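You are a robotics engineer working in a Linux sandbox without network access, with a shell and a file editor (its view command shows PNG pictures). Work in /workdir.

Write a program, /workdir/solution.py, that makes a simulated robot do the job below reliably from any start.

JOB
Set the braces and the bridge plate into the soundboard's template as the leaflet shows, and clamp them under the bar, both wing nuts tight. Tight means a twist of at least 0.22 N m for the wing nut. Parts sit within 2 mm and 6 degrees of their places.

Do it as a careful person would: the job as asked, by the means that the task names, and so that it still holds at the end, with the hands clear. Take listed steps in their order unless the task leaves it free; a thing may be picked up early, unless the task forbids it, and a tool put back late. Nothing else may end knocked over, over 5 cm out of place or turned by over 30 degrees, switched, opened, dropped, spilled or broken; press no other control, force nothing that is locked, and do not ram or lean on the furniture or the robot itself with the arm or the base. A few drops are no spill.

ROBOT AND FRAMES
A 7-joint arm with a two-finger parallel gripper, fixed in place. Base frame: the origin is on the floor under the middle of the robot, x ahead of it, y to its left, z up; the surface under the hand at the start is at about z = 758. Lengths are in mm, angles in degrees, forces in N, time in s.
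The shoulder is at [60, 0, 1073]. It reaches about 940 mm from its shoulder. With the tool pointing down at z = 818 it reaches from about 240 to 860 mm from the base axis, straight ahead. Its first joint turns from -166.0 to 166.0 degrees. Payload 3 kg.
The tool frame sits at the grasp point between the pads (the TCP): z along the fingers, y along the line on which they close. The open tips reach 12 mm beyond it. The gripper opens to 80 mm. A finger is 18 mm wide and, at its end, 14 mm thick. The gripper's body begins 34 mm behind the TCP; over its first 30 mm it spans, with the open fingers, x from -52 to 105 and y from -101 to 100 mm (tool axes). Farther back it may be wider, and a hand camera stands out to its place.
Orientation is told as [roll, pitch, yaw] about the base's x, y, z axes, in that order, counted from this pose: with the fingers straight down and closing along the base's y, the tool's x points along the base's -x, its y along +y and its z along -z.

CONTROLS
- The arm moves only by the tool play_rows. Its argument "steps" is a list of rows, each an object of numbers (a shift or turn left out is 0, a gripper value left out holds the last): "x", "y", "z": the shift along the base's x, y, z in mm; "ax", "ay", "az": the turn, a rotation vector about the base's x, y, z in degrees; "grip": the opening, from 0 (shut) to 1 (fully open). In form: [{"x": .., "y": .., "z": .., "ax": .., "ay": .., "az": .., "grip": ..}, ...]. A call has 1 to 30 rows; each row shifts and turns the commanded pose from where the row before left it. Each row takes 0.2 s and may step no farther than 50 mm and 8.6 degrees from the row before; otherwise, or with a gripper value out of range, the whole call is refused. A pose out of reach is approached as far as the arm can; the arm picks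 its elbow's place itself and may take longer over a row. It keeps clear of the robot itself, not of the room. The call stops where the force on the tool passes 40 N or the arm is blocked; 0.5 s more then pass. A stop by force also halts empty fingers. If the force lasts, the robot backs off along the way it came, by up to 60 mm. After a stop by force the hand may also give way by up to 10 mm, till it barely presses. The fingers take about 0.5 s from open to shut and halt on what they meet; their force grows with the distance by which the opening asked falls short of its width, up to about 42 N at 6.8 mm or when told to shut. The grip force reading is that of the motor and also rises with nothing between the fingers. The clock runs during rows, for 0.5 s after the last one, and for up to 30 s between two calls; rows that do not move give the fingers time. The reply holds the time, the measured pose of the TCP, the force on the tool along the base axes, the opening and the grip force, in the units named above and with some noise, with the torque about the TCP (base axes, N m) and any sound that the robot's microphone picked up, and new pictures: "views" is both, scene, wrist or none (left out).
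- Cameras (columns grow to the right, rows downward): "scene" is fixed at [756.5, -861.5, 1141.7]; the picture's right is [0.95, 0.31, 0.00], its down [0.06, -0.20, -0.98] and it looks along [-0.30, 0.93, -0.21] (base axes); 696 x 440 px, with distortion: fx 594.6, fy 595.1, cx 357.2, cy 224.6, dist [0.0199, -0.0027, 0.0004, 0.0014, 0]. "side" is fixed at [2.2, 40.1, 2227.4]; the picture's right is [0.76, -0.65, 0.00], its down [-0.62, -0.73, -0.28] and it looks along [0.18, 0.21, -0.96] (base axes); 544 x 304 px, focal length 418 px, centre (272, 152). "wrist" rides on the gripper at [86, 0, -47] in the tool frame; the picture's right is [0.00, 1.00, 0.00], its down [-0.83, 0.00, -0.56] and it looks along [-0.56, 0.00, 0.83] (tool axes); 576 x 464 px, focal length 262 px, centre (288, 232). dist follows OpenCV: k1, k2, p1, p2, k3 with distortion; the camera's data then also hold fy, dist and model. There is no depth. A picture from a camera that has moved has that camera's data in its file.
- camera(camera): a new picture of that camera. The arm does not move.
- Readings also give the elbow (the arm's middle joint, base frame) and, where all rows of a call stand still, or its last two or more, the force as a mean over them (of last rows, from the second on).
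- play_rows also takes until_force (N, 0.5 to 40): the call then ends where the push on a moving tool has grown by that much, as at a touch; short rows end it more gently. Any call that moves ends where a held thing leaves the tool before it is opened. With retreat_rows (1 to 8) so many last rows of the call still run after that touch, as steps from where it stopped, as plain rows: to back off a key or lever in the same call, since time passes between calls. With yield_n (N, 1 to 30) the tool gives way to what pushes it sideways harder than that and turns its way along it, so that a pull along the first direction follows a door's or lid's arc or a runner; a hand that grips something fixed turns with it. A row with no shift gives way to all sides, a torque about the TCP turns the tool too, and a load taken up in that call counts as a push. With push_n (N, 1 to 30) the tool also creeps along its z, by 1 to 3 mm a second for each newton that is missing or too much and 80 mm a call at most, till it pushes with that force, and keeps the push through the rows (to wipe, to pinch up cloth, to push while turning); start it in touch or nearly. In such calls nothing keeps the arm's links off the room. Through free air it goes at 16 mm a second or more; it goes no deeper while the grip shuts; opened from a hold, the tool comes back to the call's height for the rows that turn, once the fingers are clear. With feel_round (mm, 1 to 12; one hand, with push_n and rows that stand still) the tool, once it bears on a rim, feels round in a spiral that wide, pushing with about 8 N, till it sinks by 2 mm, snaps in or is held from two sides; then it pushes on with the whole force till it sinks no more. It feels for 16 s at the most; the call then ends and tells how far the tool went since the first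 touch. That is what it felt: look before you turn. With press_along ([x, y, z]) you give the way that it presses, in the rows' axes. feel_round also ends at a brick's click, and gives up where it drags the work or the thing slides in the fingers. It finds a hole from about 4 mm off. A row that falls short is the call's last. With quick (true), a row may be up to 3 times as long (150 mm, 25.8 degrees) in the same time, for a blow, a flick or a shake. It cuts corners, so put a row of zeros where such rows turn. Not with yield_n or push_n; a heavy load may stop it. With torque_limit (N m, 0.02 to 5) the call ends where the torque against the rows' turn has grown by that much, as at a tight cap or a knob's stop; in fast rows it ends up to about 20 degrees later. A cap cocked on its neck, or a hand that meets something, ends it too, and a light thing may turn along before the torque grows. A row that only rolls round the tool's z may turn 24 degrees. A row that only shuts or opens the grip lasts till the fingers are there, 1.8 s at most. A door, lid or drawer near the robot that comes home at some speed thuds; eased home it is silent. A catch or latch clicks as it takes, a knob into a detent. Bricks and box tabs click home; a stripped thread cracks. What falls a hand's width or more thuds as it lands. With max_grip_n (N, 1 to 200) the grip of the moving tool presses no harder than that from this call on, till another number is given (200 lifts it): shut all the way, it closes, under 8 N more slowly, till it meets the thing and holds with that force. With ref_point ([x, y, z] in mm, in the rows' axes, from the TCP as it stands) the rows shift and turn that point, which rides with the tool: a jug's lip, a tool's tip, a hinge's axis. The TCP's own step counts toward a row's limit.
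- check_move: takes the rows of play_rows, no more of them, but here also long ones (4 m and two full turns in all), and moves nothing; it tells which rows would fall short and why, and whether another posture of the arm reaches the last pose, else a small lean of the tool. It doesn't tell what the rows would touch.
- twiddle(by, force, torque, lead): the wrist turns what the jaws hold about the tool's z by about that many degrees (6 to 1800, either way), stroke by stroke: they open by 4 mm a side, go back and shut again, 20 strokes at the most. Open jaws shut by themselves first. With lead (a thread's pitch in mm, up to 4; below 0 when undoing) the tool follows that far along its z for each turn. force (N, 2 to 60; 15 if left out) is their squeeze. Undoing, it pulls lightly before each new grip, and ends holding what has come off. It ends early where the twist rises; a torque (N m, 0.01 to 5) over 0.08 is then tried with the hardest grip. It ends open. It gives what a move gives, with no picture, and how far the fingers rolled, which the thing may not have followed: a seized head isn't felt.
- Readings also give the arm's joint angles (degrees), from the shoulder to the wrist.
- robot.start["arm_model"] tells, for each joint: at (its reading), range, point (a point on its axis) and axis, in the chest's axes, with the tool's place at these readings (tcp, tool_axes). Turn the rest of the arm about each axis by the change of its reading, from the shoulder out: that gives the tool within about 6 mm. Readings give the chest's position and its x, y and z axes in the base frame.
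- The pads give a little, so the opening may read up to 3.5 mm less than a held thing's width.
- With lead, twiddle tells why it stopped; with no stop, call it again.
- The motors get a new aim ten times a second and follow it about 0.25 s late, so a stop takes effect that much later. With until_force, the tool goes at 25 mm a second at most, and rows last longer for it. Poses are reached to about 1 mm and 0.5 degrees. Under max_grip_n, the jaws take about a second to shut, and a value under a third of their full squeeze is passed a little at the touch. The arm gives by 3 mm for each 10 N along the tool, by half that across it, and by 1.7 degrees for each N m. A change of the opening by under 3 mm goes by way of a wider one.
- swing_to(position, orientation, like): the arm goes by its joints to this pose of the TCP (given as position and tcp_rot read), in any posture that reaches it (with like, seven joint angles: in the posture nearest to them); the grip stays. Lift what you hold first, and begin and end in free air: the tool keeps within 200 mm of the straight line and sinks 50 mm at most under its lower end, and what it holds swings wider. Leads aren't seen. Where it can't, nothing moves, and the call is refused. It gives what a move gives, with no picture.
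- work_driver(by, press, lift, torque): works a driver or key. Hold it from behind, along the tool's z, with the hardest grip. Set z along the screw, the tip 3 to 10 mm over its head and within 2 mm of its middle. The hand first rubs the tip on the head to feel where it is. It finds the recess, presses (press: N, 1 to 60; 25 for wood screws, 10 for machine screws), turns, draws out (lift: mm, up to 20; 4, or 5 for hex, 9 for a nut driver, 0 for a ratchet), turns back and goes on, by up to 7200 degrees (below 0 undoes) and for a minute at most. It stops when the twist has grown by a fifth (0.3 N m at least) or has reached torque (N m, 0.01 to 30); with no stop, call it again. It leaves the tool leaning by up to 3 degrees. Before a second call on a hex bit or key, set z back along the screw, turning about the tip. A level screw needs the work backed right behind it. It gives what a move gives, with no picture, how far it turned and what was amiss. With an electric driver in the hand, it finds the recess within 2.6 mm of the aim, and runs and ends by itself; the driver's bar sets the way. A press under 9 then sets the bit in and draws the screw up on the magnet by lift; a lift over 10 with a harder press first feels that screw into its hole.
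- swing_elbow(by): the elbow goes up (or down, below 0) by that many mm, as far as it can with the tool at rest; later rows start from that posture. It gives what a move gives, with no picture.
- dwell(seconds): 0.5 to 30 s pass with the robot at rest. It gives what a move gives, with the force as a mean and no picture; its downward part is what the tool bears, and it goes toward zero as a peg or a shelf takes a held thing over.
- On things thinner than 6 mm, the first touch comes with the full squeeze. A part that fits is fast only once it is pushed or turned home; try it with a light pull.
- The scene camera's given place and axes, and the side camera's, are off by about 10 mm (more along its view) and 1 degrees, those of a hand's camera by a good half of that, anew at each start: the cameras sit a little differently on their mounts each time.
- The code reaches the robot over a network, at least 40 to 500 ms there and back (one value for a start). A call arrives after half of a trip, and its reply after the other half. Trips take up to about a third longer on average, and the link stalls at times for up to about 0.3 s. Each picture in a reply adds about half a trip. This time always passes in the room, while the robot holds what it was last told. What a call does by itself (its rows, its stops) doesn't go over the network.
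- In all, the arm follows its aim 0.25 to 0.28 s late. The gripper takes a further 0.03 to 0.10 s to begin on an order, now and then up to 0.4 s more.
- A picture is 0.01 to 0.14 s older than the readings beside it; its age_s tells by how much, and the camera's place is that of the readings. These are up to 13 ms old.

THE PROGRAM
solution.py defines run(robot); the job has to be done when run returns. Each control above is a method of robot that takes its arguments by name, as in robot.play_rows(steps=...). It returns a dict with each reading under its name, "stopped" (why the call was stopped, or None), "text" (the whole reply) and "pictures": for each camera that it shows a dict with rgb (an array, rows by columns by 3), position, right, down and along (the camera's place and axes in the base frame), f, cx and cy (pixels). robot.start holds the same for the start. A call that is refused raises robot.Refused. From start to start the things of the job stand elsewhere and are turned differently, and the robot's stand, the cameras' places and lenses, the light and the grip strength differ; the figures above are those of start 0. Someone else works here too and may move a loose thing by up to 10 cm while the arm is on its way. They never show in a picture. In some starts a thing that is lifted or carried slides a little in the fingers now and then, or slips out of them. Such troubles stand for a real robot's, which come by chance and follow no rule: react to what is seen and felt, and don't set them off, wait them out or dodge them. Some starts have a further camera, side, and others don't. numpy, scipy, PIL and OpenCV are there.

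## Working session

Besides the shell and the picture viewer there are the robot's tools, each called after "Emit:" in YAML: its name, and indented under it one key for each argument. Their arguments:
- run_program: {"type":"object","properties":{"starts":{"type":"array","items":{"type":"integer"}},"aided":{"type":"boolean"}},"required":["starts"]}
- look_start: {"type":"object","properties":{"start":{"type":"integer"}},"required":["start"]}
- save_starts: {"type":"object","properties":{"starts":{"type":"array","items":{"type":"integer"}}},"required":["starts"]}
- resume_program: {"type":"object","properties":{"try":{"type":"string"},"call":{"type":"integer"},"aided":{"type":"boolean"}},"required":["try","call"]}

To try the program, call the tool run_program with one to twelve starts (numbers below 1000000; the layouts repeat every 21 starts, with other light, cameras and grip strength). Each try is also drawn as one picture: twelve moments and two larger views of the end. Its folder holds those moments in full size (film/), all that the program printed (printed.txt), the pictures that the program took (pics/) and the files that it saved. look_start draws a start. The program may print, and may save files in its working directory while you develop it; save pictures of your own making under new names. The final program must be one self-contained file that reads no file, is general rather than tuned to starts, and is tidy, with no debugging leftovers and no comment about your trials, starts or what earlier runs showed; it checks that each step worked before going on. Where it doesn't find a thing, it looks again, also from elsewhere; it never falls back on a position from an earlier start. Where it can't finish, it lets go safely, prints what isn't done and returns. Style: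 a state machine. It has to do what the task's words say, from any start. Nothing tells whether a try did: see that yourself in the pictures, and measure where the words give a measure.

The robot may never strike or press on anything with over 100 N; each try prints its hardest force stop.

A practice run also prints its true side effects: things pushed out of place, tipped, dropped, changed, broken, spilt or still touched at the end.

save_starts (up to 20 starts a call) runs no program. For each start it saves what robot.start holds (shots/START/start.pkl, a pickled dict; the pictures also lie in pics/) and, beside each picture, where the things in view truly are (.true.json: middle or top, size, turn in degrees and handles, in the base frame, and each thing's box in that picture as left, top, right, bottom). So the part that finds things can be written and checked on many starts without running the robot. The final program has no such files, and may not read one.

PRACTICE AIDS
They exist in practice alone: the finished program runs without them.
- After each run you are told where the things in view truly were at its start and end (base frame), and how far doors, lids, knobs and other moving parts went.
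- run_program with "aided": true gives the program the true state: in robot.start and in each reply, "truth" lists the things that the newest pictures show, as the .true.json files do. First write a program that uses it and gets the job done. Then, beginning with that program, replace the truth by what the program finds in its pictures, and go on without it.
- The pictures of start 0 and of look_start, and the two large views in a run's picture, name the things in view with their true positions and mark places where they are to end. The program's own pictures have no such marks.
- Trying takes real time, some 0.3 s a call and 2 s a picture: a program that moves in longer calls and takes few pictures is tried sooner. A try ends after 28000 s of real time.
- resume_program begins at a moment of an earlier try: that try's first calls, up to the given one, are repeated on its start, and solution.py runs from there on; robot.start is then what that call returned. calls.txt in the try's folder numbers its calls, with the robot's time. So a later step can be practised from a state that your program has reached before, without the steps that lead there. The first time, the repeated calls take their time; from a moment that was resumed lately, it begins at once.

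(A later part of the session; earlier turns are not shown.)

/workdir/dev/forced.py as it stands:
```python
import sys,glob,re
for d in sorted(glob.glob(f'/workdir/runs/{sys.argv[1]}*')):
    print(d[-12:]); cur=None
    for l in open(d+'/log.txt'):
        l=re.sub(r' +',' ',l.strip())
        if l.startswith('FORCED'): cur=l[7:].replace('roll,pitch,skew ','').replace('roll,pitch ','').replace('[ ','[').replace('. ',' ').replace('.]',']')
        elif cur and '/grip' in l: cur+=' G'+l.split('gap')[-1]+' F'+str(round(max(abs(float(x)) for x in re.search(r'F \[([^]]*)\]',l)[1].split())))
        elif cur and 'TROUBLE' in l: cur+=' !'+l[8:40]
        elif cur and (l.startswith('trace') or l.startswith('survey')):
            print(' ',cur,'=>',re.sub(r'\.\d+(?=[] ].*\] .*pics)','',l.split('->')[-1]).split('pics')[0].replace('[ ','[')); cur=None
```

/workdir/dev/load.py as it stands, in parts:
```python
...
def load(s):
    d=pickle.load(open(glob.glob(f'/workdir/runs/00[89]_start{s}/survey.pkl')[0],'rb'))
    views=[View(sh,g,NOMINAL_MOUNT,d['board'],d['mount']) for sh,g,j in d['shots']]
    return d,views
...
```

```bash
cd /workdir && sed -n 1,330p dev/src/60_job.py
```

```text
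# ---------------------------------------------------------------------------- the job

# Poses of the hand: x, y, z, heading, pitch.
CALIBRATION_POSES = [(0, -40, 250, 90, 15), (-30, -20, 170, 170, 10), (40, 0, 140, 90, 28),
                     (40, -70, 130, 90, -10), (100, -20, 170, 10, 10)]
SURVEY_POSES = [(250, -170, 250, 90, 12), (460, -170, 250, 80, 12), (450, 60, 250, 70, 12),
                (260, 70, 250, 80, 12), (-240, -150, 250, 90, 12), (-400, -150, 250, 105, 12),
                (-330, 40, 250, 110, 12)]
BOARD_POSES = [(-110, -50, 170, 90, 18), (0, 40, 170, 90, 18), (110, -50, 170, 90, 18),
               (0, -170, 170, 90, 12)]
SEARCH_SHIFTS = [(0, 0, 0, 0, 0), (50, 40, -40, -25, 5), (-50, 40, -40, 25, 5)]
NOTCH_TRIALS = (0, 0, 0.5, -0.5, 0, 1, -1, 0.5, -0.5, 1.5, -1.5, 0, 2, -2, 1, -1, 2.7, -2.7)
PARKING_POSE = (0, -60, 330, 90, 0)
LOOKING_GAP = 70.0
TURNING_GAP = 50.0
MAX_SETBACKS = 10
MAX_ROUNDS = 16
MAX_STROKES = 20
NUT_SEAT = BLOCK_TOP + CLAMP.height
TIGHT = 0.4
LIGHT_GRIP, FULL_GRIP = 7, 200


def seats_for(kind, seat):
    """The poses in which a part fits its seat."""
    yaws = range(0, 360, 30) if kind is NUT else (0,) if kind.mark or kind is PLATE else (0, 180)
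    return [seat @ pose(yaw=yaw) for yaw in yaws]


def offset_from(thing, seat):
    """How far the ends and the top of a part are from a seat at most, along x, y and z."""
    kind = thing.kind
    points = [(-kind.length / 2, 0, 0), (kind.length / 2, 0, 0), (0, 0, kind.height)]
    return np.abs(apply(thing.pose, points) - apply(seat, points)).max(0)


def is_seated(thing, seat):
    kind = thing.kind
    if kind is NUT or kind.toppled_from:
        return False
    return min(offset_from(thing, way).max() for way in seats_for(kind, seat)) < (3 if kind is CLAMP else 1.8)


def shows_seated(thing, views):
    """Whether some views show a part in the seat that it is meant to have."""
    seen, support = fit_in_seat(thing.kind, thing.pose, views)
    return support > 0.45 and is_seated(seen, thing.pose)


def approach_height(kind):
    """How high above its seat a part is clear of what it has to go into."""
    return {BLUE: 23, CLAMP: STUD_TOP - BLOCK_TOP + 8}.get(kind, 10)


class Job:
    """A state machine. Each state is a method that does its work and returns the next state."""

    def __init__(self, robot):
        self.arm = Arm(robot)
        self.steps = [*SLOTS, (CLAMP, CLAMP_SEAT), *((NUT, pose(x, 0, STUD_TOP)) for x in STUD_X)]
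        self.slack_nuts = []    # the nuts on the studs that have yet to be found tight
        self.bench = None
        self.views = []
        self.part = self.grasp = self.slide = None
        self.hold = None        # the tool's pose in the frame of the part that it holds
        self.trail = []         # poses round which the part in work is to be looked for
        self.sources = {}       # for each kind, where a part of it was lifted from
        self.in_doubt = False   # whether the parts in the slots need a look
        self.suspects = []      # those of them that did not look seated
        self.setbacks = self.rounds = self.surveys = 0

    def run(self):
        state = self.find_board
        while state:
            try:
                state = state()
            except Exception as trouble:    # whatever has gone wrong, the hand has to be cleared
                print(f'{state.__name__}: {trouble}')
                self.setbacks += 1
                if state == self.finish:
                    break
                state = self.recover if self.setbacks <= MAX_SETBACKS else self.finish
        undone = [kind.name for kind, _ in self.steps] + ['tightening a wing nut'] * len(self.slack_nuts)
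        if undone:
            print('Not done:', ', '.join(undone))

    # ------------------------------------------------------------------------ helpers

    @property
    def held(self):
        return Thing(self.part.kind, self.arm.tool @ inv(self.hold))

    def travel(self, goal, gap=None):
        """Takes the hand to a pose, gently if it holds something."""
        arm = self.arm
        hand = np.r_[BODY_POINTS, finger_points(round(arm.gap)), finger_points(gap or 0)]
        if self.bench is None:
            path = arc(arm.aim, goal, arm.shoulder)
        elif self.hold is None:
            path = plan_route(arm.aim, goal, self.bench.room(), arm.shoulder, hand, 45)
        else:
            load = Thing(self.part.kind, inv(self.hold)).underside
            path = plan_route(arm.aim, goal, self.bench.room(), arm.shoulder, np.r_[hand, load], 20)
            self.trail += [tool @ inv(self.hold) for tool in path]
        arm.follow(path, [gap])
        arm.raise_elbow()

    def look_from(self, poses):
        views = []
        for tool in poses:
            self.travel(drawn_in(tool, self.arm.shoulder, self.bench and self.bench.room()), FULL_GAP)
            views.append(self.arm.look())
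        return views

    def look_round(self, place, span, sides=(-55, 55)):
        """Views from above of a stretch of some length along a pose's x axis."""
        yaw = bearing(place[:3, 0])
        heading = min((yaw, yaw + 180), key=lambda heading: abs(
            wrist_turn(hand_pose(*place[:3, 3], heading), self.arm.shoulder)))
        return self.look_from([pose(*place[:3, 3], heading) @
                               hand_pose(15 - 0.2 * span + 40 * (side == 0), side, 60 + 0.3 * span, 0)
                               for side in sides])

    def hover(self, hold):
        """Comes above a way to touch the part, and makes sure that the part is still there."""
        tool, room, fingers = self.part.stance @ hold, self.bench.room(), finger_points(LOOKING_GAP)
        height = next((h for h in (50, 65) if room.admits(raised(tool, h), fingers, 5)), 80)
        self.trail = [self.part.pose]
        self.travel(raised(tool, height), LOOKING_GAP)
        view = self.arm.look()
        slack = (0, 1, 0, 0, 0, 1) if self.part.kind is CLAMP else (1.5, 1.5, 0, 0, 0, 2)
        seen, support = fit(self.part, [view], slack, (6, 3, 1.5))
        if self.part.kind is NUT:
            wings = wing_contrasts(seen.pose, [view])
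            support *= wings[[-1, 0, 1]].max() > 0.65 * wings.max()
        if support < 0.15 / (1 if self.part.kind is NUT else 1 + self.setbacks):
            raise Trouble(f'the {self.part.kind.name} is not where it was')
        self.part.pose = seen.pose
        self.surveys = 0
        return seen.stance @ hold

    def come_near(self, tool, gap):
        """Sets the opening, and comes down to just above all that lies round the fingers' goal."""
        arm = self.arm
        above = raised(tool, 6 - self.bench.room().headroom(apply(tool, finger_points(gap)), 8))
        arm.set_gap(gap)
        arm.follow([*line(arm.aim, above, 20), above])
        arm.correct(above, 0.7)

    def come_down(self, tool, gap):
        self.come_near(tool, gap)
        self.arm.lower(tool[2, 3], 5, 5)
        if self.arm.tool[2, 3] > tool[2, 3] + 3:
            raise Trouble('something is in the way of the fingers')
        self.arm.correct(tool, 0.9)

    def check_grip(self):
        if not -3.6 < self.arm.gap - self.grasp.width < (4 if self.grasp.aside else 1.5):
            raise Trouble(f'the {self.part.kind.name} is not between the fingers')

    def let_go(self):
        self.trail, self.hold = [self.held.pose], None
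        self.arm.set_gap(self.grasp.width + 2 * RELEASE_SLACK)
        self.arm.rise(40)

    def step_done(self, thing):
        self.bench.seated.append(thing)
        self.steps.pop(0)
        self.trail = []
        self.setbacks = self.rounds = 0

    def candidates(self):
        """The loose things that the next step can use."""
        return [thing for thing in self.bench.loose if thing.kind in postures(self.steps[0][0])]

    # ------------------------------------------------------------------------ looking

    def find_board(self):
        arm = self.arm
        azimuth = bearing(arm.tool[:3, 3] - arm.shoulder)
        board = spot_board(arm.first_view) if not self.setbacks else None
        for radius, turn in product((420, 540), (0, 35, -35, 70, -70, 105, -105)):
            if board is not None:
                break
            place = arm.shoulder + apply(pose(yaw=azimuth + turn), (radius, 0, 0))
            self.travel(hand_pose(*place, azimuth + turn, 10))
            board = spot_board(arm.look())
        if board is None:
            raise Trouble('the template is not seen')
        arm.adopt(board, arm.stated_mount)
        return self.calibrate

    def calibrate(self):
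        self.views = self.look_from([hand_pose(*numbers) for numbers in CALIBRATION_POSES])
        self.arm.adopt(*calibrate(self.views, self.arm.board))
        return self.survey

    def survey(self):
        """Looks over the whole bench, each time from other places."""
        shift = SEARCH_SHIFTS[self.surveys % len(SEARCH_SHIFTS)]
        poses = SURVEY_POSES + (BOARD_POSES if self.bench else [])
        views = self.views + self.look_from([hand_pose(*np.add(numbers, shift)) for numbers in poses])
        self.views = []
        self.surveys += 1
        self.bench = self.bench or Bench(views)
        wanted = [kind for kind, _ in self.steps]
        self.bench.update(views, wanted)
        if len(self.candidates()) == wanted.count(wanted[0]):
            return self.choose
        seated = Thing(*self.steps[0])
        near = views_of(seated, views)
        found = [(seated, 1)] if seated.kind is not NUT and near and shows_seated(seated, near) else []
        for trail in filter(None, [self.trail, *self.bench.leads()]):
            near = near_views(views, np.mean([place[:3, 3] for place in trail], axis=0))
            if len(near) > 1:
                found.append(trace(wanted[0], trail, near, self.bench.terrain()))
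        if not found:
            return self.choose
        self.part = max(found, key=lambda pair: pair[1])[0]
        self.trail = [self.part.pose]
        return self.search

    def search(self):
        """Looks closely round the trail for the next step's part."""
        kind, seat = self.steps[0]
        points = np.array([place[:3, 3] for place in self.trail])
        middle = pose(*points.mean(0)[:2], min(points[:, 2].min(), 30), bearing(self.trail[-1][:3, 0]))
        span = min(kind.length + norm(np.ptp(points[:, :2], axis=0)) + 30, 330)
        views = self.look_round(middle, span, (-70, 0, 70))
        self.bench.loose = [thing for thing in self.bench.loose if thing is not self.part]
        terrain = self.bench.terrain()
        thing, support = trace(kind, self.trail, views, terrain)
        if kind is not NUT and norm((middle - seat)[:2, 3]) < 60:
            in_seat, its_support = fit_in_seat(kind, seat, views)
            if its_support > support - 0.05 and can_rest(in_seat, terrain):
                thing, support = in_seat, its_support
        found = support > (0.3 if kind is NUT else 0.45)
        if found:
            self.bench.add(thing)
        return self.choose if found or self.surveys else self.survey

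    def choose(self):
        """Picks the part for the next step, and the way to get hold of it."""
        self.rounds += 1
        if self.rounds > MAX_ROUNDS or not self.steps + self.slack_nuts:
            return self.finish
        self.arm.unwind(hand_pose(*PARKING_POSE))
        if self.slack_nuts:
            return self.run_nut_down
        kind, seat = self.steps[0]
        seats, shoulder = seats_for(kind, seat), self.arm.shoulder
        rooms = {thing: self.bench.room(thing) for thing in self.candidates()}
        for thing in rooms:
            if is_seated(thing, seat):
                self.bench.loose.remove(thing)
                self.step_done(Thing(kind, seat))
                return self.choose
        if self.suspects:
            return self.reopen
        if not rooms:
            print(f'The {kind.name} is not found.')
            return self.survey if self.surveys < len(SEARCH_SHIFTS) else self.finish
        if self.in_doubt:
            return self.inspect
        goals = {thing: goals_for(thing, seats, room, shoulder) for thing, room in rooms.items()}
        grasps = {thing: plan_grasp(thing, goals[thing], room, shoulder) for thing, room in rooms.items()}
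        self.part = min(grasps, key=lambda thing: (
            thing.pose[2, 3] < 5, grasps[thing].cost if grasps[thing] else np.inf))
        self.grasp = grasps[self.part]
        if self.grasp and self.grasp.cost < EASY + max(5 - 3 * self.setbacks, 0):
            return self.take
        return self.make_room(goals[self.part], rooms[self.part])

    def make_room(self, goals, room):
        """Without an easy grasp, a part that has fallen is rather lifted aside, any other slid."""
        part, shoulder, floor = self.part, self.arm.shoulder, self.bench.floor(self.part)
        has_fallen = part.pose[2, 3] > BOARD_TOP - 2 or part.kind.toppled_from
        stopovers = [place for place in clearings(part.kind, room)
                     if plan_grasp(Thing(part.kind, place), goals, room, shoulder, EASY)]

        def ease(moved):
            grasp = (plan_grasp(moved, goals, room, shoulder, EASY) or
                     has_fallen and plan_detour(moved, stopovers, room, shoulder, EASY))
            return grasp and EASY - grasp.cost

        def remoteness(thing):
            place = thing.pose[:2, 3]
            return norm(place - shoulder[:2]) - sample(room.elbowroom, place[None] - MAP_ORIGIN)[0]

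        limit = self.grasp.cost if self.grasp else np.inf
        self.grasp = plan_detour(part, stopovers, room, shoulder, limit) or self.grasp
        if self.grasp and has_fallen and self.setbacks % 3 != 2:
            return self.take
        self.slide = plan_slide(part, room, floor, shoulder, ease, bold=not self.grasp or self.setbacks > 0)
        if not self.slide and self.grasp:
            return self.take
        for gain in (45, 15):
            self.slide = self.slide or plan_slide(part, room, floor, shoulder, lambda moved: max(
                remoteness(part) - remoteness(moved) - gain, 0))
        if not self.slide:
            raise Trouble(f'the hand has no room at the {part.kind.name}')
        return self.slide_clear

    def inspect(self):
        """Looks over the parts in the slots. Once the bar is on, all but the finger braces lie under it."""
        views = self.look_from([hand_pose(*numbers) for numbers in BOARD_POSES])
        bar_is_on = self.steps[0][0] is NUT
        self.suspects = [thing for thing in self.bench.seated
                         if (thing.kind is FINGER or not bar_is_on) and not shows_seated(thing, views)]
        self.in_doubt = False
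        return self.choose

    def reopen(self):
        """Goes back to the step of a part that may have left its slot."""
        self.part = self.suspects.pop()
        self.bench.seated.remove(self.part)
        self.steps.insert(0, (self.part.kind, self.part.pose))
        self.trail = [self.part.pose]
        return self.search

    # ------------------------------------------------------------------------ handling

    def slide_clear(self):
        """Slides a part that the fingers cannot get round into the open."""
        arm, part = self.arm, self.part
        slide, shift, goal = self.slide
        tool = self.hover(slide.hold)
        self.trail += line(part.pose, goal, 5)
        if slide.play:
            self.come_down(tool, slide.gap)
```

```bash
cd /workdir && sed -n 330,611p dev/src/60_job.py
```

```text
            self.come_down(tool, slide.gap)
            start = arm.aim
            arm.play(line(start, shift @ start, 5), until_force=8)
            arm.follow(line(arm.aim, start, 3)[:1])
        elif slide.pinch:
            self.come_down(tool, slide.gap)
            arm.grip(LIGHT_GRIP)
            arm.play(line(arm.aim, raised(shift @ arm.aim, 1), 5), until_force=8)
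            arm.set_gap(slide.gap)
        else:
            self.come_near(tool, slide.gap)
            if not arm.lower(tool[2, 3] - 4, 2) or arm.tool[2, 3] > tool[2, 3] + 3:
                raise Trouble(f'the top of the {part.kind.name} is not felt')
            arm.press([arm.aim] * 4, 7)
            top = arm.aim
            for stage in line(top, shift @ top, 16):
                arm.press(line(arm.aim, raised(stage, arm.aim[2, 3] - top[2, 3]), 4), 7)
                if arm.tool[2, 3] < top[2, 3] - 3:
                    break
        arm.rise(30)
        return self.search

    def take(self):
        arm, part, grasp = self.arm, self.part, self.grasp
        self.in_doubt |= part.pose[2, 3] > BOARD_TOP + 1
        self.come_down(self.hover(grasp.askew @ grasp.hold), grasp.gap)
        if part.kind.tilt:
            arm.lower(arm.tool[2, 3] - 4, 3, 0.7)
        arm.grip(LIGHT_GRIP if part.kind.tilt else FULL_GRIP)
        self.check_grip()
        offset = step_between(grasp.hold, inv(part.stance @ grasp.askew) @ arm.tool)
        self.hold = pose(offset[0], 0, offset[2]) @ grasp.hold
        self.bench.loose.remove(part)
        if part.kind is BLUE and offset_from(part, grasp.seat)[:2].max() < 8:
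            return self.press_home
        self.sources[part.kind] = part.stance
        arm.rise(12)
        self.check_grip()
        return self.carry

    def carry(self):
        kind = self.part.kind
        if kind is NUT and not self.grasp.aside:
            stud = self.steps[0][1][:3, 3]
            turn = self.stroke_end(stud) + 180 - heading_and_lean(self.hold)[0]
            self.grasp.seat = pose(*stud, turn)
            for place in way_round_board(self.held.pose[:2, 3], stud):
                turn = bearing(place - self.arm.shoulder[:2]) + 45 - heading_and_lean(self.hold)[0]
                self.travel(pose(*place, 22, turn) @ self.hold)
        self.travel(raised(self.grasp.seat @ self.hold, approach_height(kind)))
        if self.grasp.aside:
            return self.put_aside
        return {PLATE: self.ease_in, BLUE: self.cross, NUT: self.start_nut}.get(kind, self.seat)

    def line_up(self, attempt):
        """Brings the held part just above its seat. Returns the tool's pose for the seated part."""
        arm, height = self.arm, approach_height(self.part.kind)
        if attempt:
            arm.rise(self.grasp.seat[2, 3] + height - self.held.pose[2, 3])
        self.check_grip()
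        goal = self.grasp.seat @ self.hold
        above = raised(goal, height - 3)
        arm.follow([*line(arm.aim, above, 10), above])
        arm.correct(above, 0.5)
        return goal

    def put_aside(self):
        """Lets go of a part in the open, or where a toppled one tips back onto its foot."""
        kind, place = self.part.kind, self.grasp.seat
        self.arm.lower(self.line_up(0)[2, 3] - 14, 3)
        self.arm.rise(1)
        self.let_go()
        if place[2, 3] == BOARD_TOP:
            self.trail = [landing(kind, place).pose]
        return self.search

    def push_in(self, slack):
        """Lowers the held part and feels round wherever it bears on a rim. Tells whether it is down."""
        arm, goal = self.arm, self.grasp.seat @ self.hold
        home = goal[2, 3]
        for _ in range(4):
            arm.lower(home - 3, 3)
            before = arm.tool[2, 3]
            if before > home + 1:
                arm.press([arm.aim] * 2, 8, feel_round=4 if self.part.kind is CLAMP else 3)
            if norm((arm.tool - goal)[:2, 3]) > 5:
                break
            if arm.tool[2, 3] < home + slack:
                return True
            if arm.tool[2, 3] > before - 1.5:
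                break
        return False

    def seat(self):
        for attempt in range(3):
            self.line_up(attempt)
            if self.push_in(1 + 0.5 * attempt):
                return self.check_seated
        self.in_doubt = True
        raise Trouble(f'the {self.part.kind.name} does not go into its place')

    def ease_in(self):
        """Leads the plate round a small spiral under a light push.

        It is so thin that the fingertips meet the template before its sinking can be felt.
        They are lifted just clear of it, so as not to catch on a slot when they open.
        """
        arm, goal = self.arm, self.line_up(0)
        arm.lower(goal[2, 3] - 2, 2, 1)
        middle = raised(goal, arm.aim[2, 3] - goal[2, 3])
        spiral = [apply(pose(yaw=900 * share), (1.8 * share, 0, 0)) for share in np.linspace(0, 1, 27) ** 0.6]
        arm.press([*(pose(*point) @ middle for point in spiral), middle, middle], 4)
        clear = arm.tool[2, 3] + 0.35
        for lift in (1.6, 0.6, 0.6):
            if arm.tool[2, 3] < clear:
                arm.rise(lift)
        return self.check_seated

    def cross(self):
        """Meshes the notches of the cross braces, one direction after the other.

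        Dragged across its width, the red brace would roll over. So the blue one is set down beside
        the red one's notch until its own takes hold, and only then slid along the red one.
        """
        arm, seat, home = self.arm, self.grasp.seat, self.line_up(0)[2, 3]
        for along in NOTCH_TRIALS:
            above = seat @ pose(along, 3, RED.height + 2) @ self.hold
            arm.rise(above[2, 3] - arm.tool[2, 3])
            arm.correct(above, 0.4)
            arm.lower(home + 4, 2, 1)
            if arm.tool[2, 3] < home + NOTCH_DEPTH + 3:
                break
        else:
            self.in_doubt = True
            raise Trouble('the notches of the cross braces do not mesh')
        for sweep in (-2.6, 2):
            if arm.tool[2, 3] < home + 1.5:
                break
            beside = (inv(seat) @ self.held.pose)[1, 3]
            past, centred = (pose(*seat[:3, 1] * (across - beside)) @ arm.aim for across in (sweep, 0))
            arm.press([arm.aim, *line(arm.aim, past, 0.6), past, past, *line(past, centred, 0.6)], 4)
        self.push_in(1)
        return self.check_seated

    def press_home(self):
        """Seats the blue brace from where it hangs at the crossing."""
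        arm, goal = self.arm, self.grasp.seat @ self.hold
        for _ in range(2):
            arm.play(line(arm.aim, raised(goal, arm.tool[2, 3] - goal[2, 3]), 1.5), until_force=5)
            if self.push_in(1.5):
                return self.check_seated
        self.in_doubt = True
        raise Trouble(f'the {BLUE.name} does not go into its place')

    def check_seated(self):
        self.let_go()
        self.in_doubt |= self.steps[1][0] is CLAMP
        self.part = Thing(self.part.kind, self.grasp.seat)
        self.bench.loose.append(self.part)
        views = self.look_round(self.part.pose, min(self.part.kind.length, 230))
        return self.choose if shows_seated(self.part, views) else self.search

    # ------------------------------------------------------------------------ the nuts

    def stroke_end(self, stud):
        """The heading at which a clockwise stroke of the wrist ends."""
        return bearing(stud - self.arm.shoulder) - 45

    def start_nut(self):
        """Sets the nut on its stud and turns it under a light push until the thread takes it."""
        arm, axis = self.arm, self.grasp.seat[:2, 3]
        for attempt in range(3):
            goal = self.line_up(attempt)
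            arm.lower(goal[2, 3] - 7, 3)
            if attempt:
                arm.press([arm.aim] * 2, 5, feel_round=2)
            arm.press(screw(arm.aim, axis, 180, 0, 8), 4)
            if arm.tool[2, 3] < goal[2, 3] - 3.5:
                nut = Thing(NUT, pose(*axis, self.held.pose[2, 3], bearing(self.held.pose[:3, 0])))
                arm.set_gap(TURNING_GAP)
                self.hold = None
                self.step_done(nut)
                self.slack_nuts = [thing for thing in self.bench.seated[::-1] if thing.kind is NUT]
                return self.run_nut_down
            arm.rise(approach_height(NUT))
            arm.follow(screw(arm.aim, axis, -180, 0, 8))
        raise Trouble('the wing nut does not go onto its stud')

    def run_nut_down(self):
        """Half a turn at a time, with the fingers on the hub, until the nut is tight."""
        arm, nut = self.arm, self.slack_nuts[0]
        axis, last = nut.pose[:2, 3], self.stroke_end(nut.pose[:3, 3])

        def tool_at(turn):
            return hand_pose(*axis, NUT_SEAT + TIP + 4, last + turn)

        def turn_left():
            return (heading_and_lean(arm.aim)[0] - last + 60) % 360 - 60

        if norm(arm.tool[:2, 3] - axis) > 15 or arm.tool[2, 3] > STUD_TOP + 30:
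            self.travel(raised(tool_at(90), 40), TURNING_GAP)
            arm.lower(tool_at(90)[2, 3], 5, 5)
        arm.follow(line(arm.aim, tool_at(turn_left()), 5))
        arm.correct(tool_at(turn_left()), 0.5)
        for _ in range(MAX_STROKES):
            turn = (bearing(nut.pose[:3, 0]) - last - 30) % 180 + 30
            arm.follow(screw(arm.aim, axis, turn_left() - turn, arm.aim[2, 3] - tool_at(0)[2, 3], 22.5))
            arm.play([arm.aim], [0])
            if arm.gap < NUT.width - 4:
                self.bench.seated.remove(nut)
                self.slack_nuts = []
                self.steps.insert(0, (NUT, pose(*axis, STUD_TOP)))
                self.trail = [nut.pose]
                raise Trouble('the wing nut has come off its stud')
            pace = 22.5 if nut.pose[2, 3] > NUT_SEAT + 2.5 else 9
            tight = (arm.play(screw(arm.aim, axis, turn, turn * THREAD_PITCH / 360, pace), torque_limit=0.2)
                     and self.tighten(axis, turn_left() + 15))
            z = nut.pose[2, 3] - (turn - turn_left()) * THREAD_PITCH / 360
            nut.pose = pose(*axis, max(z, NUT_SEAT), last + turn_left())
            arm.set_gap(TURNING_GAP)
            if tight and z < NUT_SEAT + 4:
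                arm.rise(45)
                self.slack_nuts.pop(0)
                return self.choose
            if tight:
                break
        raise Trouble('the wing nut does not get tight on the bar')

    def tighten(self, axis, angle):
        """Turns on in small steps, by an angle at most. Tells whether the nut is tight."""
        arm = self.arm
        for tool in screw(arm.aim, axis, max(angle, 3), 0, 3):
            if arm.reading['torque'][2] > TIGHT - 0.05 and arm.twist() > TIGHT:
                return True
            arm.follow([tool])
        return False

    # ------------------------------------------------------------------------ trouble and end

    def clear_hand(self):
        """Sets what the hand holds down where it came from, and lifts the empty hand."""
        arm = self.arm
        if self.hold is not None and arm.gap > self.grasp.width - 3.6:
            kind, room = self.part.kind, self.bench.room()
            ways = [place @ self.hold for place in (self.sources[kind], *clearings(kind, room))]
            back = next((tool for tool in ways if within_reach(tool, arm.shoulder) and
                         room.admits(tool, finger_points(self.grasp.gap), 1)), ways[0])
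            self.travel(raised(back, 15))
            arm.lower(back[2, 3] - 4, 3)
            self.let_go()
        elif self.hold is not None:
            self.trail = last_stretch(self.trail, self.held.pose)
        elif arm.gap > 1:
            arm.set_gap(arm.gap + 2 * RELEASE_SLACK)
        self.hold = None
        arm.rise(max(130 - arm.tool[2, 3], 0) if self.bench else 0)

    def recover(self):
        had_part = self.hold is not None
        self.clear_hand()
        if self.bench is None:
            self.arm.adopt(np.eye(4), self.arm.stated_mount)
            return self.find_board
        self.arm.unwind(hand_pose(*PARKING_POSE))
        if self.slack_nuts:
            return self.run_nut_down
        near_first = self.steps[0][0] is NUT
        return self.search if self.trail and (had_part or self.setbacks % 2 == near_first) else self.survey

    def finish(self):
        try:
            self.clear_hand()
        except Trouble:
            self.arm.lower(TIP, 3, 5)
            self.arm.set_gap(self.arm.gap + 2 * RELEASE_SLACK)
            self.hold = None
        if self.bench:
            self.travel(hand_pose(*PARKING_POSE), FULL_GAP)


def run(robot):
    Job(robot).run()
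```

Emit:
run_program:
  starts: [291,296,300]

```text
start 291: the program ran to its end; ended at 1702 s after 867 calls; force stops 0; side effects: none; picture: runs/061_start291/film.png
truly, at the start (base frame, mm): red-marked cross brace middle [574.0, 378.0, 748.0], turned 4.0 degrees; blue-marked cross brace middle [561.0, 432.0, 748.0], turned 5.0 degrees; wide shoulder brace middle [553.0, 522.0, 748.0], turned -148.0 degrees; long tone bar middle [543.0, 622.0, 748.0], turned -179.0 degrees; short tone bar middle [494.0, -197.0, 748.0], turned 8.0 degrees; finger brace middle [383.0, -162.0, 746.0], turned -90.0 degrees; finger brace middle [405.0, -237.0, 746.0], turned 160.0 degrees; finger brace middle [388.0, -57.0, 746.0], turned 83.0 degrees; finger brace middle [591.0, -233.0, 746.0], turned 85.0 degrees; flat neck graft middle [561.0, -333.0, 744.0], turned 166.0 degrees; bridge plate middle [675.0, -213.0, 756.0], turned 9.0 degrees; clamp bar middle [391.0, 263.0, 749.0], turned 90.0 degrees; wing nut middle [797.0, -113.0, 750.0], turned 60.0 degrees; wing nut middle [376.0, 12.0, 750.0], turned -2.0 degrees; leaflet middle [875.0, 158.0, 873.0], turned -89.0 degrees; bridge plate rest middle [675.0, -213.0, 747.0], turned -81.0 degrees
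truly, at the end (base frame, mm): red-marked cross brace middle [553.0, 124.0, 768.0], turned -45.0 degrees; blue-marked cross brace middle [596.0, 124.0, 768.0], turned -135.0 degrees; wide shoulder brace middle [575.0, -6.0, 768.0], turned 0.0 degrees; long tone bar middle [581.0, 218.0, 768.0], turned 15.0 degrees; short tone bar middle [561.0, 250.0, 768.0], turned 18.0 degrees; finger brace middle [511.0, 122.0, 767.0], turned 45.0 degrees; finger brace middle [482.0, 150.0, 767.0], turned 45.0 degrees; finger brace middle [639.0, 123.0, 767.0], turned 135.0 degrees; finger brace middle [668.0, 151.0, 767.0], turned 135.0 degrees; flat neck graft middle [575.0, -33.0, 765.0], turned 180.0 degrees; bridge plate middle [574.0, 168.0, 763.0], turned -90.0 degrees; clamp bar middle [575.0, 120.0, 785.0], turned 90.0 degrees; wing nut middle [575.0, -82.0, 804.0], turned 88.0 degrees; wing nut middle [575.0, 322.0, 804.0], turned 73.0 degrees; leaflet middle [875.0, 158.0, 873.0], turned -89.0 degrees
take: the arm was stopped (row 2 (row 2: joint 6 at its end (1 is at the shoulder); short by 6.0 mm and 0.0 degrees))
carry: the part has left the hand
carry: the part has left the hand

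start 296: the program ran to its end; ended at 1910 s after 1006 calls; force stops 0; side effects: none; picture: runs/061_start296/film.png
truly, at the start (base frame, mm): red-marked cross brace middle [641.0, 417.0, 748.0], turned 179.0 degrees; blue-marked cross brace middle [678.0, 443.0, 748.0], turned 0.0 degrees; wide shoulder brace middle [552.0, 532.0, 748.0], turned -179.0 degrees; long tone bar middle [516.0, 632.0, 748.0], turned 38.0 degrees; short tone bar middle [499.0, -169.0, 748.0], turned -79.0 degrees; finger brace middle [591.0, -113.0, 746.0], turned 98.0 degrees; finger brace middle [558.0, -298.0, 746.0], turned -74.0 degrees; finger brace middle [437.0, -214.0, 746.0], turned 167.0 degrees; finger brace middle [821.0, -32.0, 746.0], turned 143.0 degrees; flat neck graft middle [486.0, -334.0, 744.0], turned -48.0 degrees; bridge plate middle [808.0, -135.0, 756.0], turned -8.0 degrees; clamp bar middle [434.0, 166.0, 749.0], turned -85.0 degrees; wing nut middle [561.0, -241.0, 750.0], turned 110.0 degrees; wing nut middle [617.0, -330.0, 750.0], turned 140.0 degrees
truly, at the end (base frame, mm): red-marked cross brace middle [604.0, 173.0, 768.0], turned -45.0 degrees; blue-marked cross brace middle [646.0, 173.0, 768.0], turned -135.0 degrees; wide shoulder brace middle [625.0, 44.0, 768.0], turned 0.0 degrees; long tone bar middle [631.0, 268.0, 768.0], turned -165.0 degrees; short tone bar middle [611.0, 300.0, 768.0], turned 18.0 degrees; finger brace middle [689.0, 172.0, 767.0], turned 135.0 degrees; finger brace middle [718.0, 200.0, 767.0], turned -45.0 degrees; finger brace middle [532.0, 201.0, 767.0], turned -135.0 degrees; finger brace middle [560.0, 172.0, 767.0], turned 45.0 degrees; flat neck graft middle [625.0, 17.0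, 765.0], turned 0.0 degrees; bridge plate middle [625.0, 218.0, 763.0], turned -90.0 degrees; clamp bar middle [625.0, 169.0, 785.0], turned -90.0 degrees; wing nut middle [625.0, 372.0, 804.0], turned -71.0 degrees; wing nut middle [625.0, -32.0, 804.0], turned 90.0 degrees; leaflet middle [924.0, 247.0, 873.0], turned -86.0 degrees
carry: the part has left the hand
take: the arm was stopped (row 1 (row 1: joint 6 at its end (1 is at the shoulder); short by 6.0 mm and 0.0 degrees))
take: the arm was stopped (row 2 (row 2: joint 6 at its end (1 is at the shoulder); short by 13.0 mm and 0.0 degrees))
The wing nut is not found.
take: the arm was stopped (row 1 (row 1: joint 6 at its end (1 is at the shoulder); short by 6.0 mm and 0.0 degrees))

start 300: the program ran to its end; ended at 1637 s after 894 calls; force stops 0; side effects: none; picture: runs/061_start300/film.png
truly, at the start (base frame, mm): red-marked cross brace middle [670.0, -154.0, 748.0], turned -43.0 degrees; blue-marked cross brace middle [682.0, -102.0, 748.0], turned 137.0 degrees; wide shoulder brace middle [734.0, -107.0, 748.0], turned -47.0 degrees; long tone bar middle [717.0, 30.0, 748.0], turned -178.0 degrees; short tone bar middle [126.0, -457.0, 748.0], turned -90.0 degrees; finger brace middle [254.0, -277.0, 746.0], turned -74.0 degrees; finger brace middle [160.0, -372.0, 746.0], turned 91.0 degrees; finger brace middle [138.0, -559.0, 746.0], turned -153.0 degrees; finger brace middle [1.0, -626.0, 746.0], turned -90.0 degrees; flat neck graft middle [181.0, -627.0, 744.0], turned -160.0 degrees; bridge plate middle [297.0, -708.0, 756.0], turned -19.0 degrees; clamp bar middle [430.0, -106.0, 749.0], turned 40.0 degrees; wing nut middle [286.0, -572.0, 750.0], turned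 61.0 degrees; wing nut middle [233.0, -670.0, 750.0], turned -171.0 degrees; bridge plate rest middle [297.0, -708.0, 747.0], turned -109.0 degrees; tone knob middle [-60.0, -661.0, 749.0], turned -135.0 degrees
truly, at the end (base frame, mm): red-marked cross brace middle [443.0, -340.0, 768.0], turned -90.0 degrees; blue-marked cross brace middle [473.0, -370.0, 768.0], turned -180.0 degrees; wide shoulder brace middle [367.0, -446.0, 768.0], turned -45.0 degrees; long tone bar middle [530.0, -292.0, 768.0], turned 150.0 degrees; short tone bar middle [538.0, -255.0, 768.0], turned -27.0 degrees; finger brace middle [543.0, -401.0, 767.0], turned -90.0 degrees; finger brace middle [503.0, -401.0, 767.0], turned 90.0 degrees; finger brace middle [412.0, -269.0, 767.0], turned 0.0 degrees; finger brace middle [412.0, -309.0, 767.0], turned 0.0 degrees; flat neck graft middle [348.0, -465.0, 765.0], turned 135.0 degrees; bridge plate middle [490.0, -323.0, 763.0], turned -135.0 degrees; clamp bar middle [456.0, -358.0, 785.0], turned 45.0 degrees; wing nut middle [599.0, -214.0, 804.0], turned -110.0 degrees; wing nut middle [313.0, -500.0, 804.0], turned -135.0 degrees; leaflet middle [698.0, -495.0, 873.0], turned -134.0 degrees
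```

```bash
cd /workdir; python3 dev/forced.py 061
```

```text
061_start291
  bridge 9 0 0 tips [-10 0 -4] gap 37 to [-120 0 32] -120 G 23.0 F0 =>  [-118 0 24] [0 -0 -121.34] 0.8 
  red-ma 18 -24 0 tips [0 0 10.66] gap 16 to [-160 0 24] 90 G 7.1 F2 =>  [-160 -0 24] [-0 0 90.01] 0.85 
  blue-m 18 -8 0 tips [-80 0 8.25] gap 16 to [-160 0 24] 90 G 7.2 F1 =>  [-160 0 24] [0 0 89.85] 0.88 
  long t 18 -32 0 tips [0 0 10.67] gap 14 to [-160 0 24] 90 G 7.2 F1 =>  [-160 -4 24 ] [-0 0 89.69] 0.86 
  short 9 -32 0 tips [5 0 9.27] gap 21 to [-160 0 24] 90 !the arm was stopped (row 2 (row  => survey short tone bar t 603.0 pic 66
  finger 0 0 30 tips [0 0 2] gap 32 to [-320 -40 0] 180 G 6.4 F0 =>  [-322 -39 -0] [-0 -0 179.92] 0.95 
  finger 0 8 30 tips [0 0 3.25] gap 32 to [-320 -90 0] 90 G 6.6 F0 =>  [-320 -90 -0] [-0 0 -89.89] 0.73 
  finger 9 8 30 tips [0 0 8.25] gap 32 to [-320 -40 0] 180 G 6.1 F0 =>  [-322 -40 -0] [-0 -0. 179.77] 0.91 
  finger 9 16 30 tips [0 0 7.36] gap 27 to [-320 -40 0] 180 G 6.8 F1 =>  [-317 -39 -0] [-0 -0 -178.67] 0.9 
  wide s 9 8 0 tips [0 0 8.25] gap 25 to [-320 -40 0] 90 G 11.2 F0 =>  [-321 -40 -0] [0 -0 90.15] 0.93 
061_start296
  bridge 9 0 0 tips [-5 0 -4] gap 37 to [-120 0 32] -90 G 22.8 F0 =>  [-118. 1 24] [-0 0 -87.57] 0.85 
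  red-ma 9 8 0 tips [85 0 5.75] gap 15 to [-160 0 24] -90 G 6.8 F0 =>  [-160 -0 23] [-0 0 -89.98] 0.84 
  blue-m 18 0 0 tips [-70 0 10] gap 22 to [-320 -40 0] 90 G 6.8 F1 =>  [-318 -37 -0] [-0 -0 89.78] 0.88 
  long t 18 8 0 tips [40 0 8.25] gap 16 to [-320 -40 0] -90 G 6.6 F2 =>  [-320 -40 -0] [-0 0 -89.99] 0.92 
  short 9 -24 0 tips [0 0 8.16] gap 21 to [-160 0 24] 90 G 7.4 F1 =>  [-160 1 24] [-0 -0 90.03] 0.92 
  finger 0 24 15 tips [0 0 5.66] gap 25 to [-320 -40 0] -90 G 6.1 F0 =>  [-320 -39 -0 ] [-0 -0 -89.76] 0.9 
  finger 0 0 30 tips [0 0 2] gap 32 to [-320 -140 0] 90 G 6.3 F0 =>  [-321 -141 -0 ] [0 -0 89.97] 0.87 
  finger 18 -8 15 tips [0 0 9.11] gap 18 to [-320 -40 0] 90 G 5.7 F0 =>  [-319 -39 -0] [0 -0 88.82] 0.9 
  finger 0 24 15 tips [0 0 5.66] gap 25 to [-320 -40 0] -90 G 5.8 F0 =>  [-321 -39 -0] [-0 0 -90.05] 0.83 
  wide s 9 -16 0 tips [0 0 6.98] gap 25 to [-320 -40 0] -90 G 11.2 F0 =>  [-320 -39 -1] [-0 0 -89.92] 0.94 
  pinch gap 46 (0, 36) G 2.2 F0 =>  [446 -85 -0] [-0 -0 97.13] 0.37 
  pinch gap 12 (0, 24) G 3.0 F0 =>  [510 -41 -0] [1 -0 49.97] 0.88 
  pinch gap 12 (0, -36) G 3.0 F0 =>  [420 -107 -0 ] [-0 -0 96.68] 0.82 
061_start300
  bridge 18 -8 0 tips [-10 0 -1.77] gap 34 to [-120 0 32] -120 G 22.4 F2 =>  [-121 -1 24] [0 -0 -119.84] 0.81 
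  red-ma 18 32 0 tips [-10 0 11.27] gap 14 to [-160 0 24] -90 G 7.4 F1 =>  [-159 0 24] [-0 -0 -90.16] 0.83 
  blue-m 9 0 0 tips [15 0 7] gap 21 to [-160 0 24] 90 G 7.4 F0 =>  [-160 0 23] [0 0 90.27] 0.88 
  long t 18 -24 0 tips [0 0 10.66] gap 16 to [-160 0 24] -90 G 7.3 F0 =>  [-160 0 24] [0 -0 -90.06] 0.74 
  short 9 -16 0 tips [0 0 6.98] gap 21 to [-160 0 24] 90 G 7.2 F2 =>  [-161 -0 23] [-0 0 89.98] 0.77 
  finger 9 8 15 tips [0 0 5.75] gap 26 to [-320 -40 0] 180 G 6.2 F0 =>  [-318 -40 -0 ] [-0 -0 179.48] 0.94 
  finger 0 -16 30 tips [0 0 4.48] gap 32 to [-320 -90 0] 180 G 6.3 F0 =>  [-319 -90 0] [-0 0 -179.92] 0.92 
  finger 0 32 30 tips [0 0 6.77] gap 32 to [-320 -40 0] 180 G 6.2 F0 =>  [-322 -40 -0] [-0 -0 179.97] 0.94 
  finger 9 16 30 tips [0 0 7.21] gap 27 to [-320 -40 0] 180 G 6.2 F0 =>  [-320 -40 -0] [0 -0 179.74] 0.93 
  wide s 9 -8 0 tips [0 0 5.75] gap 26 to [-320 -40 0] 90 G 11.3 F1 =>  [-320 -40 -0] [-0 0 90.57] 0.94 
  pinch gap 46 (0, -36) G 38.3 F0 =>  [402 37 -0] [-0 -0 143.74] 0.62 
  pinch gap 12 (18, 0) G 3.0 F0 =>  [264 62 -0] [-0 1 9.34] 0.54 
  pinch gap 12 (0, 24) G 2.8 F0 =>  [436 32 -0] [-0 -0 144.35] 0.57 
  pinch gap 46 (0, -24) G 37.7 F0 =>  [468 46 -0] [-0 0 -35.26] 0.69 
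  pinch gap 12 (18, 0) G 2.8 F1 =>  [436 61 0] [0 -0 141.23] 0.63 
  pinch gap 12 (8, -24) G 3.0 F0 =>  [464 42 0 ] [0 0 -42.54] 0.68 
```

```bash
cd /workdir && cat dev/src/50_arm.py; cat dev/tail_log.py; cat dev/lg.sh
```

```text
# ---------------------------------------------------------------------------- the arm

FELL_SHORT = 'out of reach, approached as far as the arm can'


class Arm:
    """Moves the tool to poses in the board frame and takes pictures."""

    def __init__(self, robot):
        self.robot = robot
        self.reading = robot.start
        # The stated mount may lie ahead of the nominal one, along the camera's view.
        nominal = self.read_pose() @ NOMINAL_MOUNT
        ahead = (robot.start['pictures']['wrist']['position'][2] - nominal[2, 3]) / nominal[2, 2]
        self.stated_mount = NOMINAL_MOUNT @ pose(z=ahead)
        self.board, self.mount = np.eye(4), self.stated_mount
        self.bias = np.zeros(6)
        self.first_view = self.view_of(robot.start)
        self.aim = self.tool
        model = robot.start['arm_model']
        self.shoulder_in_base = np.add(robot.start['chest position'], model['point'][0])

    def read_pose(self):
        return hand_pose(*self.reading['position'], *self.reading['tcp_rot'][::-1])

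    @property
    def tool(self):
        """The measured pose of the tool, in agreement with the camera's poses."""
        return inv(self.board) @ stepped(self.read_pose(), self.bias)

    @property
    def shoulder(self):
        return apply(inv(self.board), self.shoulder_in_base)

    @property
    def gap(self):
        return self.reading['finger_gap']

    def adopt(self, board, mount):
        self.aim = inv(board) @ self.board @ self.aim
        self.board, self.mount = board, mount

    def view_of(self, reply):
        view = View(reply['pictures']['wrist'], self.gap, self.stated_mount, self.board, self.mount)
        self.bias = step_between(self.read_pose(), view.tool_in_base)
        return view

    def look(self):
        """Lets the arm come to rest and takes a picture."""
        self.play([self.aim], views='wrist')
        return self.view_of(self.reading)

    def rows(self, path, gaps=None):
        rows = []
        for i, (start, end) in enumerate(zip([self.aim, *path], path)):
            step = step_between(self.board @ start, self.board @ end)
            rows.append(dict(zip(('x', 'y', 'z', 'ax', 'ay', 'az'), map(float, step))))
            if gaps is not None and i < len(gaps) and gaps[i] is not None:
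                rows[-1]['grip'] = float(np.clip(gaps[i] / FULL_GAP, 0, 1))
        return rows

    def play(self, path, gaps=None, **options):
        """Goes through poses, one in each row. Returns why it stopped early, or None."""
        rows = self.rows(path, gaps)
        for first in range(0, len(rows), 30):
            self.reading = self.robot.play_rows(steps=rows[first:first + 30], **options)
            stopped = self.reading['stopped'] or self.reading.get(FELL_SHORT)
            if stopped:
                self.aim = self.tool
                if 'left the tool' in stopped:
                    raise Trouble('the part has left the hand')
                return stopped
        self.aim = self.tool if 'push_n' in options else path[-1]
        return None

    def follow(self, path, gaps=None, **options):
        stopped = self.play(path, gaps, **options)
        if stopped:
            raise Trouble(f'the arm was stopped ({stopped})')

    def raise_elbow(self):
        """Left alone, the elbow drifts to one side until the first joint runs out of travel."""
        if abs(self.reading['joint angles'][2]) > 20:
            self.reading = self.robot.swing_elbow(by=300)
            self.aim = self.tool

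    def unwind(self, place):
        """Takes an arm that is wound up back to its plain posture, at a place high in the air."""
        if abs(self.reading['joint angles'][2]) > 70:
            high = raised(self.aim, max(place[2, 3] - self.aim[2, 3], 0))
            self.play(line(self.aim, high) + arc(high, place, self.shoulder))
            position, orientation = self.reading['position'], self.reading['tcp_rot']
            like = [bearing(position - self.shoulder_in_base), 10, 0, 110, 0, 60, -45]
            with suppress(self.robot.Refused):
                self.reading = self.robot.swing_to(position=position, orientation=orientation, like=like)
            self.aim = self.tool

    def set_gap(self, gap):
        """Sets the opening. Fingertips that catch on something are lifted off it."""
        if self.play([self.aim], [gap]):
            self.follow([raised(self.aim, 1.5)] * 3, [None, None, gap])

    def grip(self, force):
        self.follow([self.aim], [0], max_grip_n=force)

    def rise(self, height):
        self.follow(line(self.aim, raised(self.aim, height), 15))

    def correct(self, goal, tolerance):
        """Makes up for the error with which the free arm has come to rest at a goal."""
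        for bound in tolerance * np.array([1, 2, 3]):
            error = step_between(self.tool, goal)
            if norm(error[:3]) < bound and norm(error[3:]) < bound / 2:
                return
            self.aim = self.tool
            if self.play([*line(self.aim, goal, 3), goal], until_force=5):
                return

    def lower(self, z, force, pace=1.5):
        """Goes straight down to a height. Tells whether it touched something on the way."""
        goal = raised(self.aim, z - self.tool[2, 3])
        return self.play(line(self.aim, goal, pace), until_force=force) is not None

    def press(self, path, force, **options):
        """Goes through poses while pushing straight down. Returns why it stopped early, or None."""
        return self.play(path, push_n=force, press_along=[0, 0, -1], **options)

    def twist(self):
        """The torque against a clockwise turn, as a mean of some readings."""
        torques = []
        for _ in range(3):
            self.follow([self.aim])
            torques.append(self.reading['torque'][2])
        return np.mean(torques)



import pickle,time,sys,inspect
np.set_printoptions(precision=2,suppress=True,linewidth=250)
Arm.force=property(lambda self:self.board[:3, :3].T @ self.reading.get('mean force', self.reading['contact_force']))
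_LOG=open('log.txt','w'); _FITS=[]; _SHOTS=[]; _J={}
def _log(*a): print(*a,file=_LOG,flush=True)
def _who():
    return '/'.join(f.function for f in inspect.stack(0)[2:7][::-1] if f.function not in('run','_play','_fit','follow','<module>','_state','<listcomp>'))
_fit0=fit
def _fit(thing,views,slack,*a,**k):
    out=_fit0(thing,views,slack,*a,**k); who=_who()
    if 'find_' not in who and 'trace' not in who:
        _log('   fit',who,thing.kind.name[:12],step_between(np.eye(4),inv(thing.pose)@out[0].pose),round(out[1],2),'pics',[v.index for v in views])
        _FITS.append((who,thing.kind.name+'~'*postures(thing.kind.toppled_from or thing.kind).index(thing.kind),thing.pose.copy(),out[0].pose.copy(),out[1],[v.index for v in views]))
    return out
fit=_fit
_trace0=trace
def trace(kind,trail,views,terrain):
    th,s=_trace0(kind,trail,views,terrain); j=_J['job']
    _log('   trace',kind.name[:12],'from',trail[0][:3,3],'to',trail[-1][:3,3],round(bearing(trail[-1][:3,0])),'->',th.pose[:3,3],Rotation.from_matrix(th.pose[:3,:3]).as_euler('xyz',degrees=True),(('','ON WINGS','SIDE+','SIDE-') if kind is NUT else ('','LYING','ON BACK'))[postures(kind).index(th.kind)],round(s,2),'pics',[v.index for v in views])
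    _FITS.append(('trace',kind.name+'~'*postures(kind).index(th.kind),trail[-1],th.pose.copy(),s,[v.index for v in views],trail,[(x.kind.name,x.pose.copy()) for x in j.bench.loose+j.bench.seated]))
    return th,s
_view0=Arm.view_of
def _view(self,reply):
    v=_view0(self,reply); v.index=len(_SHOTS)
    shot=dict(reply['pictures']['wrist']); shot['rgb']=cv2.imencode('.png',np.ascontiguousarray(shot['rgb']))[1]
    _SHOTS.append((shot,self.gap,_J.get('state'))); return v
Arm.view_of=_view
_play0=Arm.play
def _play(self,path,gaps=None,**o):
    try: st=_play0(self,path,gaps,**o)
    except Exception as e:
        _log('   EXC',_who(),e,'at',self.tool[:3,3],'gap',self.gap,'t',self.reading['clock'],self.reading['stopped']); raise
    if st or (set(o)-{'views'}):
        j=_J['job']; ref=j.grasp.seat@j.hold if j.hold is not None and j.grasp and _J['state'] in('seat','start_nut','press_home','cross','ease_in') else path[-1]
        _log('   play',_who(),{k:v for k,v in o.items()},(st or '').split(';')[0].replace('the force on the tool changed by as much as was asked','TOUCH')[8:90],step_between(ref,self.tool),'F',self.force,'T',self.reading['torque'],'gap',self.gap)
    if 'sound' in self.reading['text']: _log('   SOUND',[l for l in self.reading['text'].split('\n') if 'sound' in l])
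    return st
Arm.play=_play
def _wrap_state(name):
    f=getattr(Job,name)
    def _state(self):
        _J['state']=name; _J['job']=self; t=time.process_time()
        _log(name,self.steps[0][0].name if self.steps else '','t',self.arm.reading['clock'],'pic',len(_SHOTS))
        try: nxt=f(self)
        except Exception as e: _log('  TROUBLE',e); raise
        finally:
            pickle.dump(dict(shots=_SHOTS,fits=_FITS,board=self.arm.board,mount=self.arm.mount,stated=self.arm.stated_mount,shoulder=self.arm.shoulder),open('log.pkl','wb'))
        if name=='survey':
            _log('   loose',[(x.kind.name[:6],*np.round(x.pose[:3,3]).astype(int).tolist(),round(bearing(x.pose[:3,0]))) for x in self.bench.loose],'cpu',round(time.process_time()-t))
            _FITS.append(('bench',[(x.kind.name,x.pose.copy()) for x in self.bench.loose],[(x.kind.name,x.pose.copy()) for x in self.bench.seated],[k.name for k,_ in self.steps],len(_SHOTS)))
        if name=='choose' and nxt in(self.take,self.slide_clear):
            g=self.grasp; _log('   part',self.part.pose[:3,3],round(bearing(self.part.pose[:3,0])),'grasp',g and (g.hold[:3,3],round(heading_and_lean(g.hold)[0]),heading_and_lean(g.hold)[1][:2],g.gap,round(g.cost,1)),'slide',nxt==self.slide_clear and (self.slide[0].play,self.slide[0].skew,heading_and_lean(self.slide[0].hold)[1][:2],self.slide[1][:2,3]),'cpu',round(time.process_time()-t))
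        return nxt
    _state.__name__=name; setattr(Job,name,_state)
for _n in ('find_board calibrate survey choose slide_clear take carry seat check_seated start_nut run_nut_down recover finish inspect put_aside search press_home cross reopen ease_in').split():
    if hasattr(Job,_n): _wrap_state(_n)
_JLOG=open('joints.txt','w')
_play1=Arm.play
def _play(self,path,gaps=None,**o):
    try: return _play1(self,path,gaps,**o)
    finally: print(self.reading['clock'],_J.get('state'),self.reading['joint angles'],self.reading['elbow'],self.reading['position'],self.reading['tcp_rot'][2],*[v for k,v in self.reading.items() if 'out of reach' in k],file=_JLOG,flush=True)
Arm.play=_play
#!/bin/bash
# usage: lg.sh RUN FROMREGEX [n] : compact log from first match
awk -v r="$2" '$0~r{p=1} p' /workdir/runs/$1/log.txt | grep -v "to \[.* 170 \|/correct\|come_down/lower" | sed -e "s/{[^}]*}//" -e 's/play //' -e 's/in row [0-9]*: //' -e 's/the force on the tool passed its limit at 40 N (the readings are from af/STOP40/' -e 's/it sank and bears again, or is held from two sides/SANK/' -e 's/ T \[[^]]*\]//' -e 's/np.float64//g' -e 's/  */ /g' | cut -c1-${4:-170} | head -${3:-40}
```

```bash
cd /workdir && grep -h "joint 6" runs/0[3-6]*/joints.txt | cut -c1-220 | head -20; grep -l "joint 6" runs/*/joints.txt; python3 - <<'E'
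import pickle
s=pickle.load(open('/workdir/shots/0/start.pkl','rb')) if __import__('os').path.exists('/workdir/shots/0/start.pkl') else None
print(s['arm_model'] if s else None)
E
ls shots | head -3
```

```text
1133.8 take [44.0, 33.1, -21.2, 141.4, -0.3, -32.7, -141.8] [249.9, 144.3, 1297.1] [589.4, 205.0, 832.5] 166.3 row 1 (row 1: joint 6 at its end (1 is at the shoulder); short by 17.0 mm and 2.0 degrees)
599.9 take [-65.0, 35.4, 33.4, 154.1, 0.8, -32.8, -52.4] [199.1, -199.3, 1289.3] [482.3, -198.4, 786.2] 13.2 row 2 (row 2: joint 6 at its end (1 is at the shoulder); short by 6.0 mm and 0.0 degrees)
1411.4 take [49.4, 36.3, -48.5, 166.9, -2.9, -33.0, 56.3] [260.2, 135.5, 1295.0] [434.3, -83.3, 792.3] -41.8 row 1 (row 1: joint 6 at its end (1 is at the shoulder); short by 6.0 mm and 0.0 degrees)
1446.9 take [44.4, 35.9, -42.2, 165.9, 3.1, -32.9, 52.3] [266.3, 126.0, 1296.7] [433.3, -84.1, 782.1] -43.2 row 2 (row 2: joint 6 at its end (1 is at the shoulder); short by 13.0 mm and 0.0 degrees)
1643.8 take [46.8, 34.1, -44.6, 167.3, 3.4, -32.9, 50.2] [256.4, 126.0, 1301.7] [432.2, -83.0, 793.5] -41.5 row 1 (row 1: joint 6 at its end (1 is at the shoulder); short by 6.0 mm and 0.0 degrees)
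runs/044_start34/joints.txt
runs/061_start291/joints.txt
runs/061_start296/joints.txt
{'at': [76.34, -16.3, -0.02, 140.4, -0.01, 55.9, 76.32], 'range': [[-164.0, 164.0], [-99.0, 99.0], [-164.0, 164.0], [6.0, 174.0], [-164.0, 164.0], [-33.0, 179.0], [-209.0, 119.0]], 'point': [[60.0, 0.0, 0.0], [60.0, 0.0, 0.0], [39.1, -86.2, 303.3], [57.8, -9.2, 326.5], [143.9, 344.7, 179.4], [143.9, 344.7, 179.4], [164.7, 430.1, 72.4]], 'axis': [[0.0, 0.0, 1.0], [-0.9717, 0.2362, 0.0], [-0.0663, -0.2727, 0.9598], [-0.9716, 0.2365, 0.0001], [0.1958, 0.8045, -0.5608], [-0.9717, 0.2364, -0.0001], [0.0001, -0.0001, -1.0]], 'slides': [False, False, False, False, False, False, False], 'tcp': [164.7, 430.1, -27.6], 'tool_axes': [[-1.0, 0.0, -0.0001], [0.0, 1.0, -0.0001], [0.0001, -0.0001, -1.0]]}
0
1
10
```

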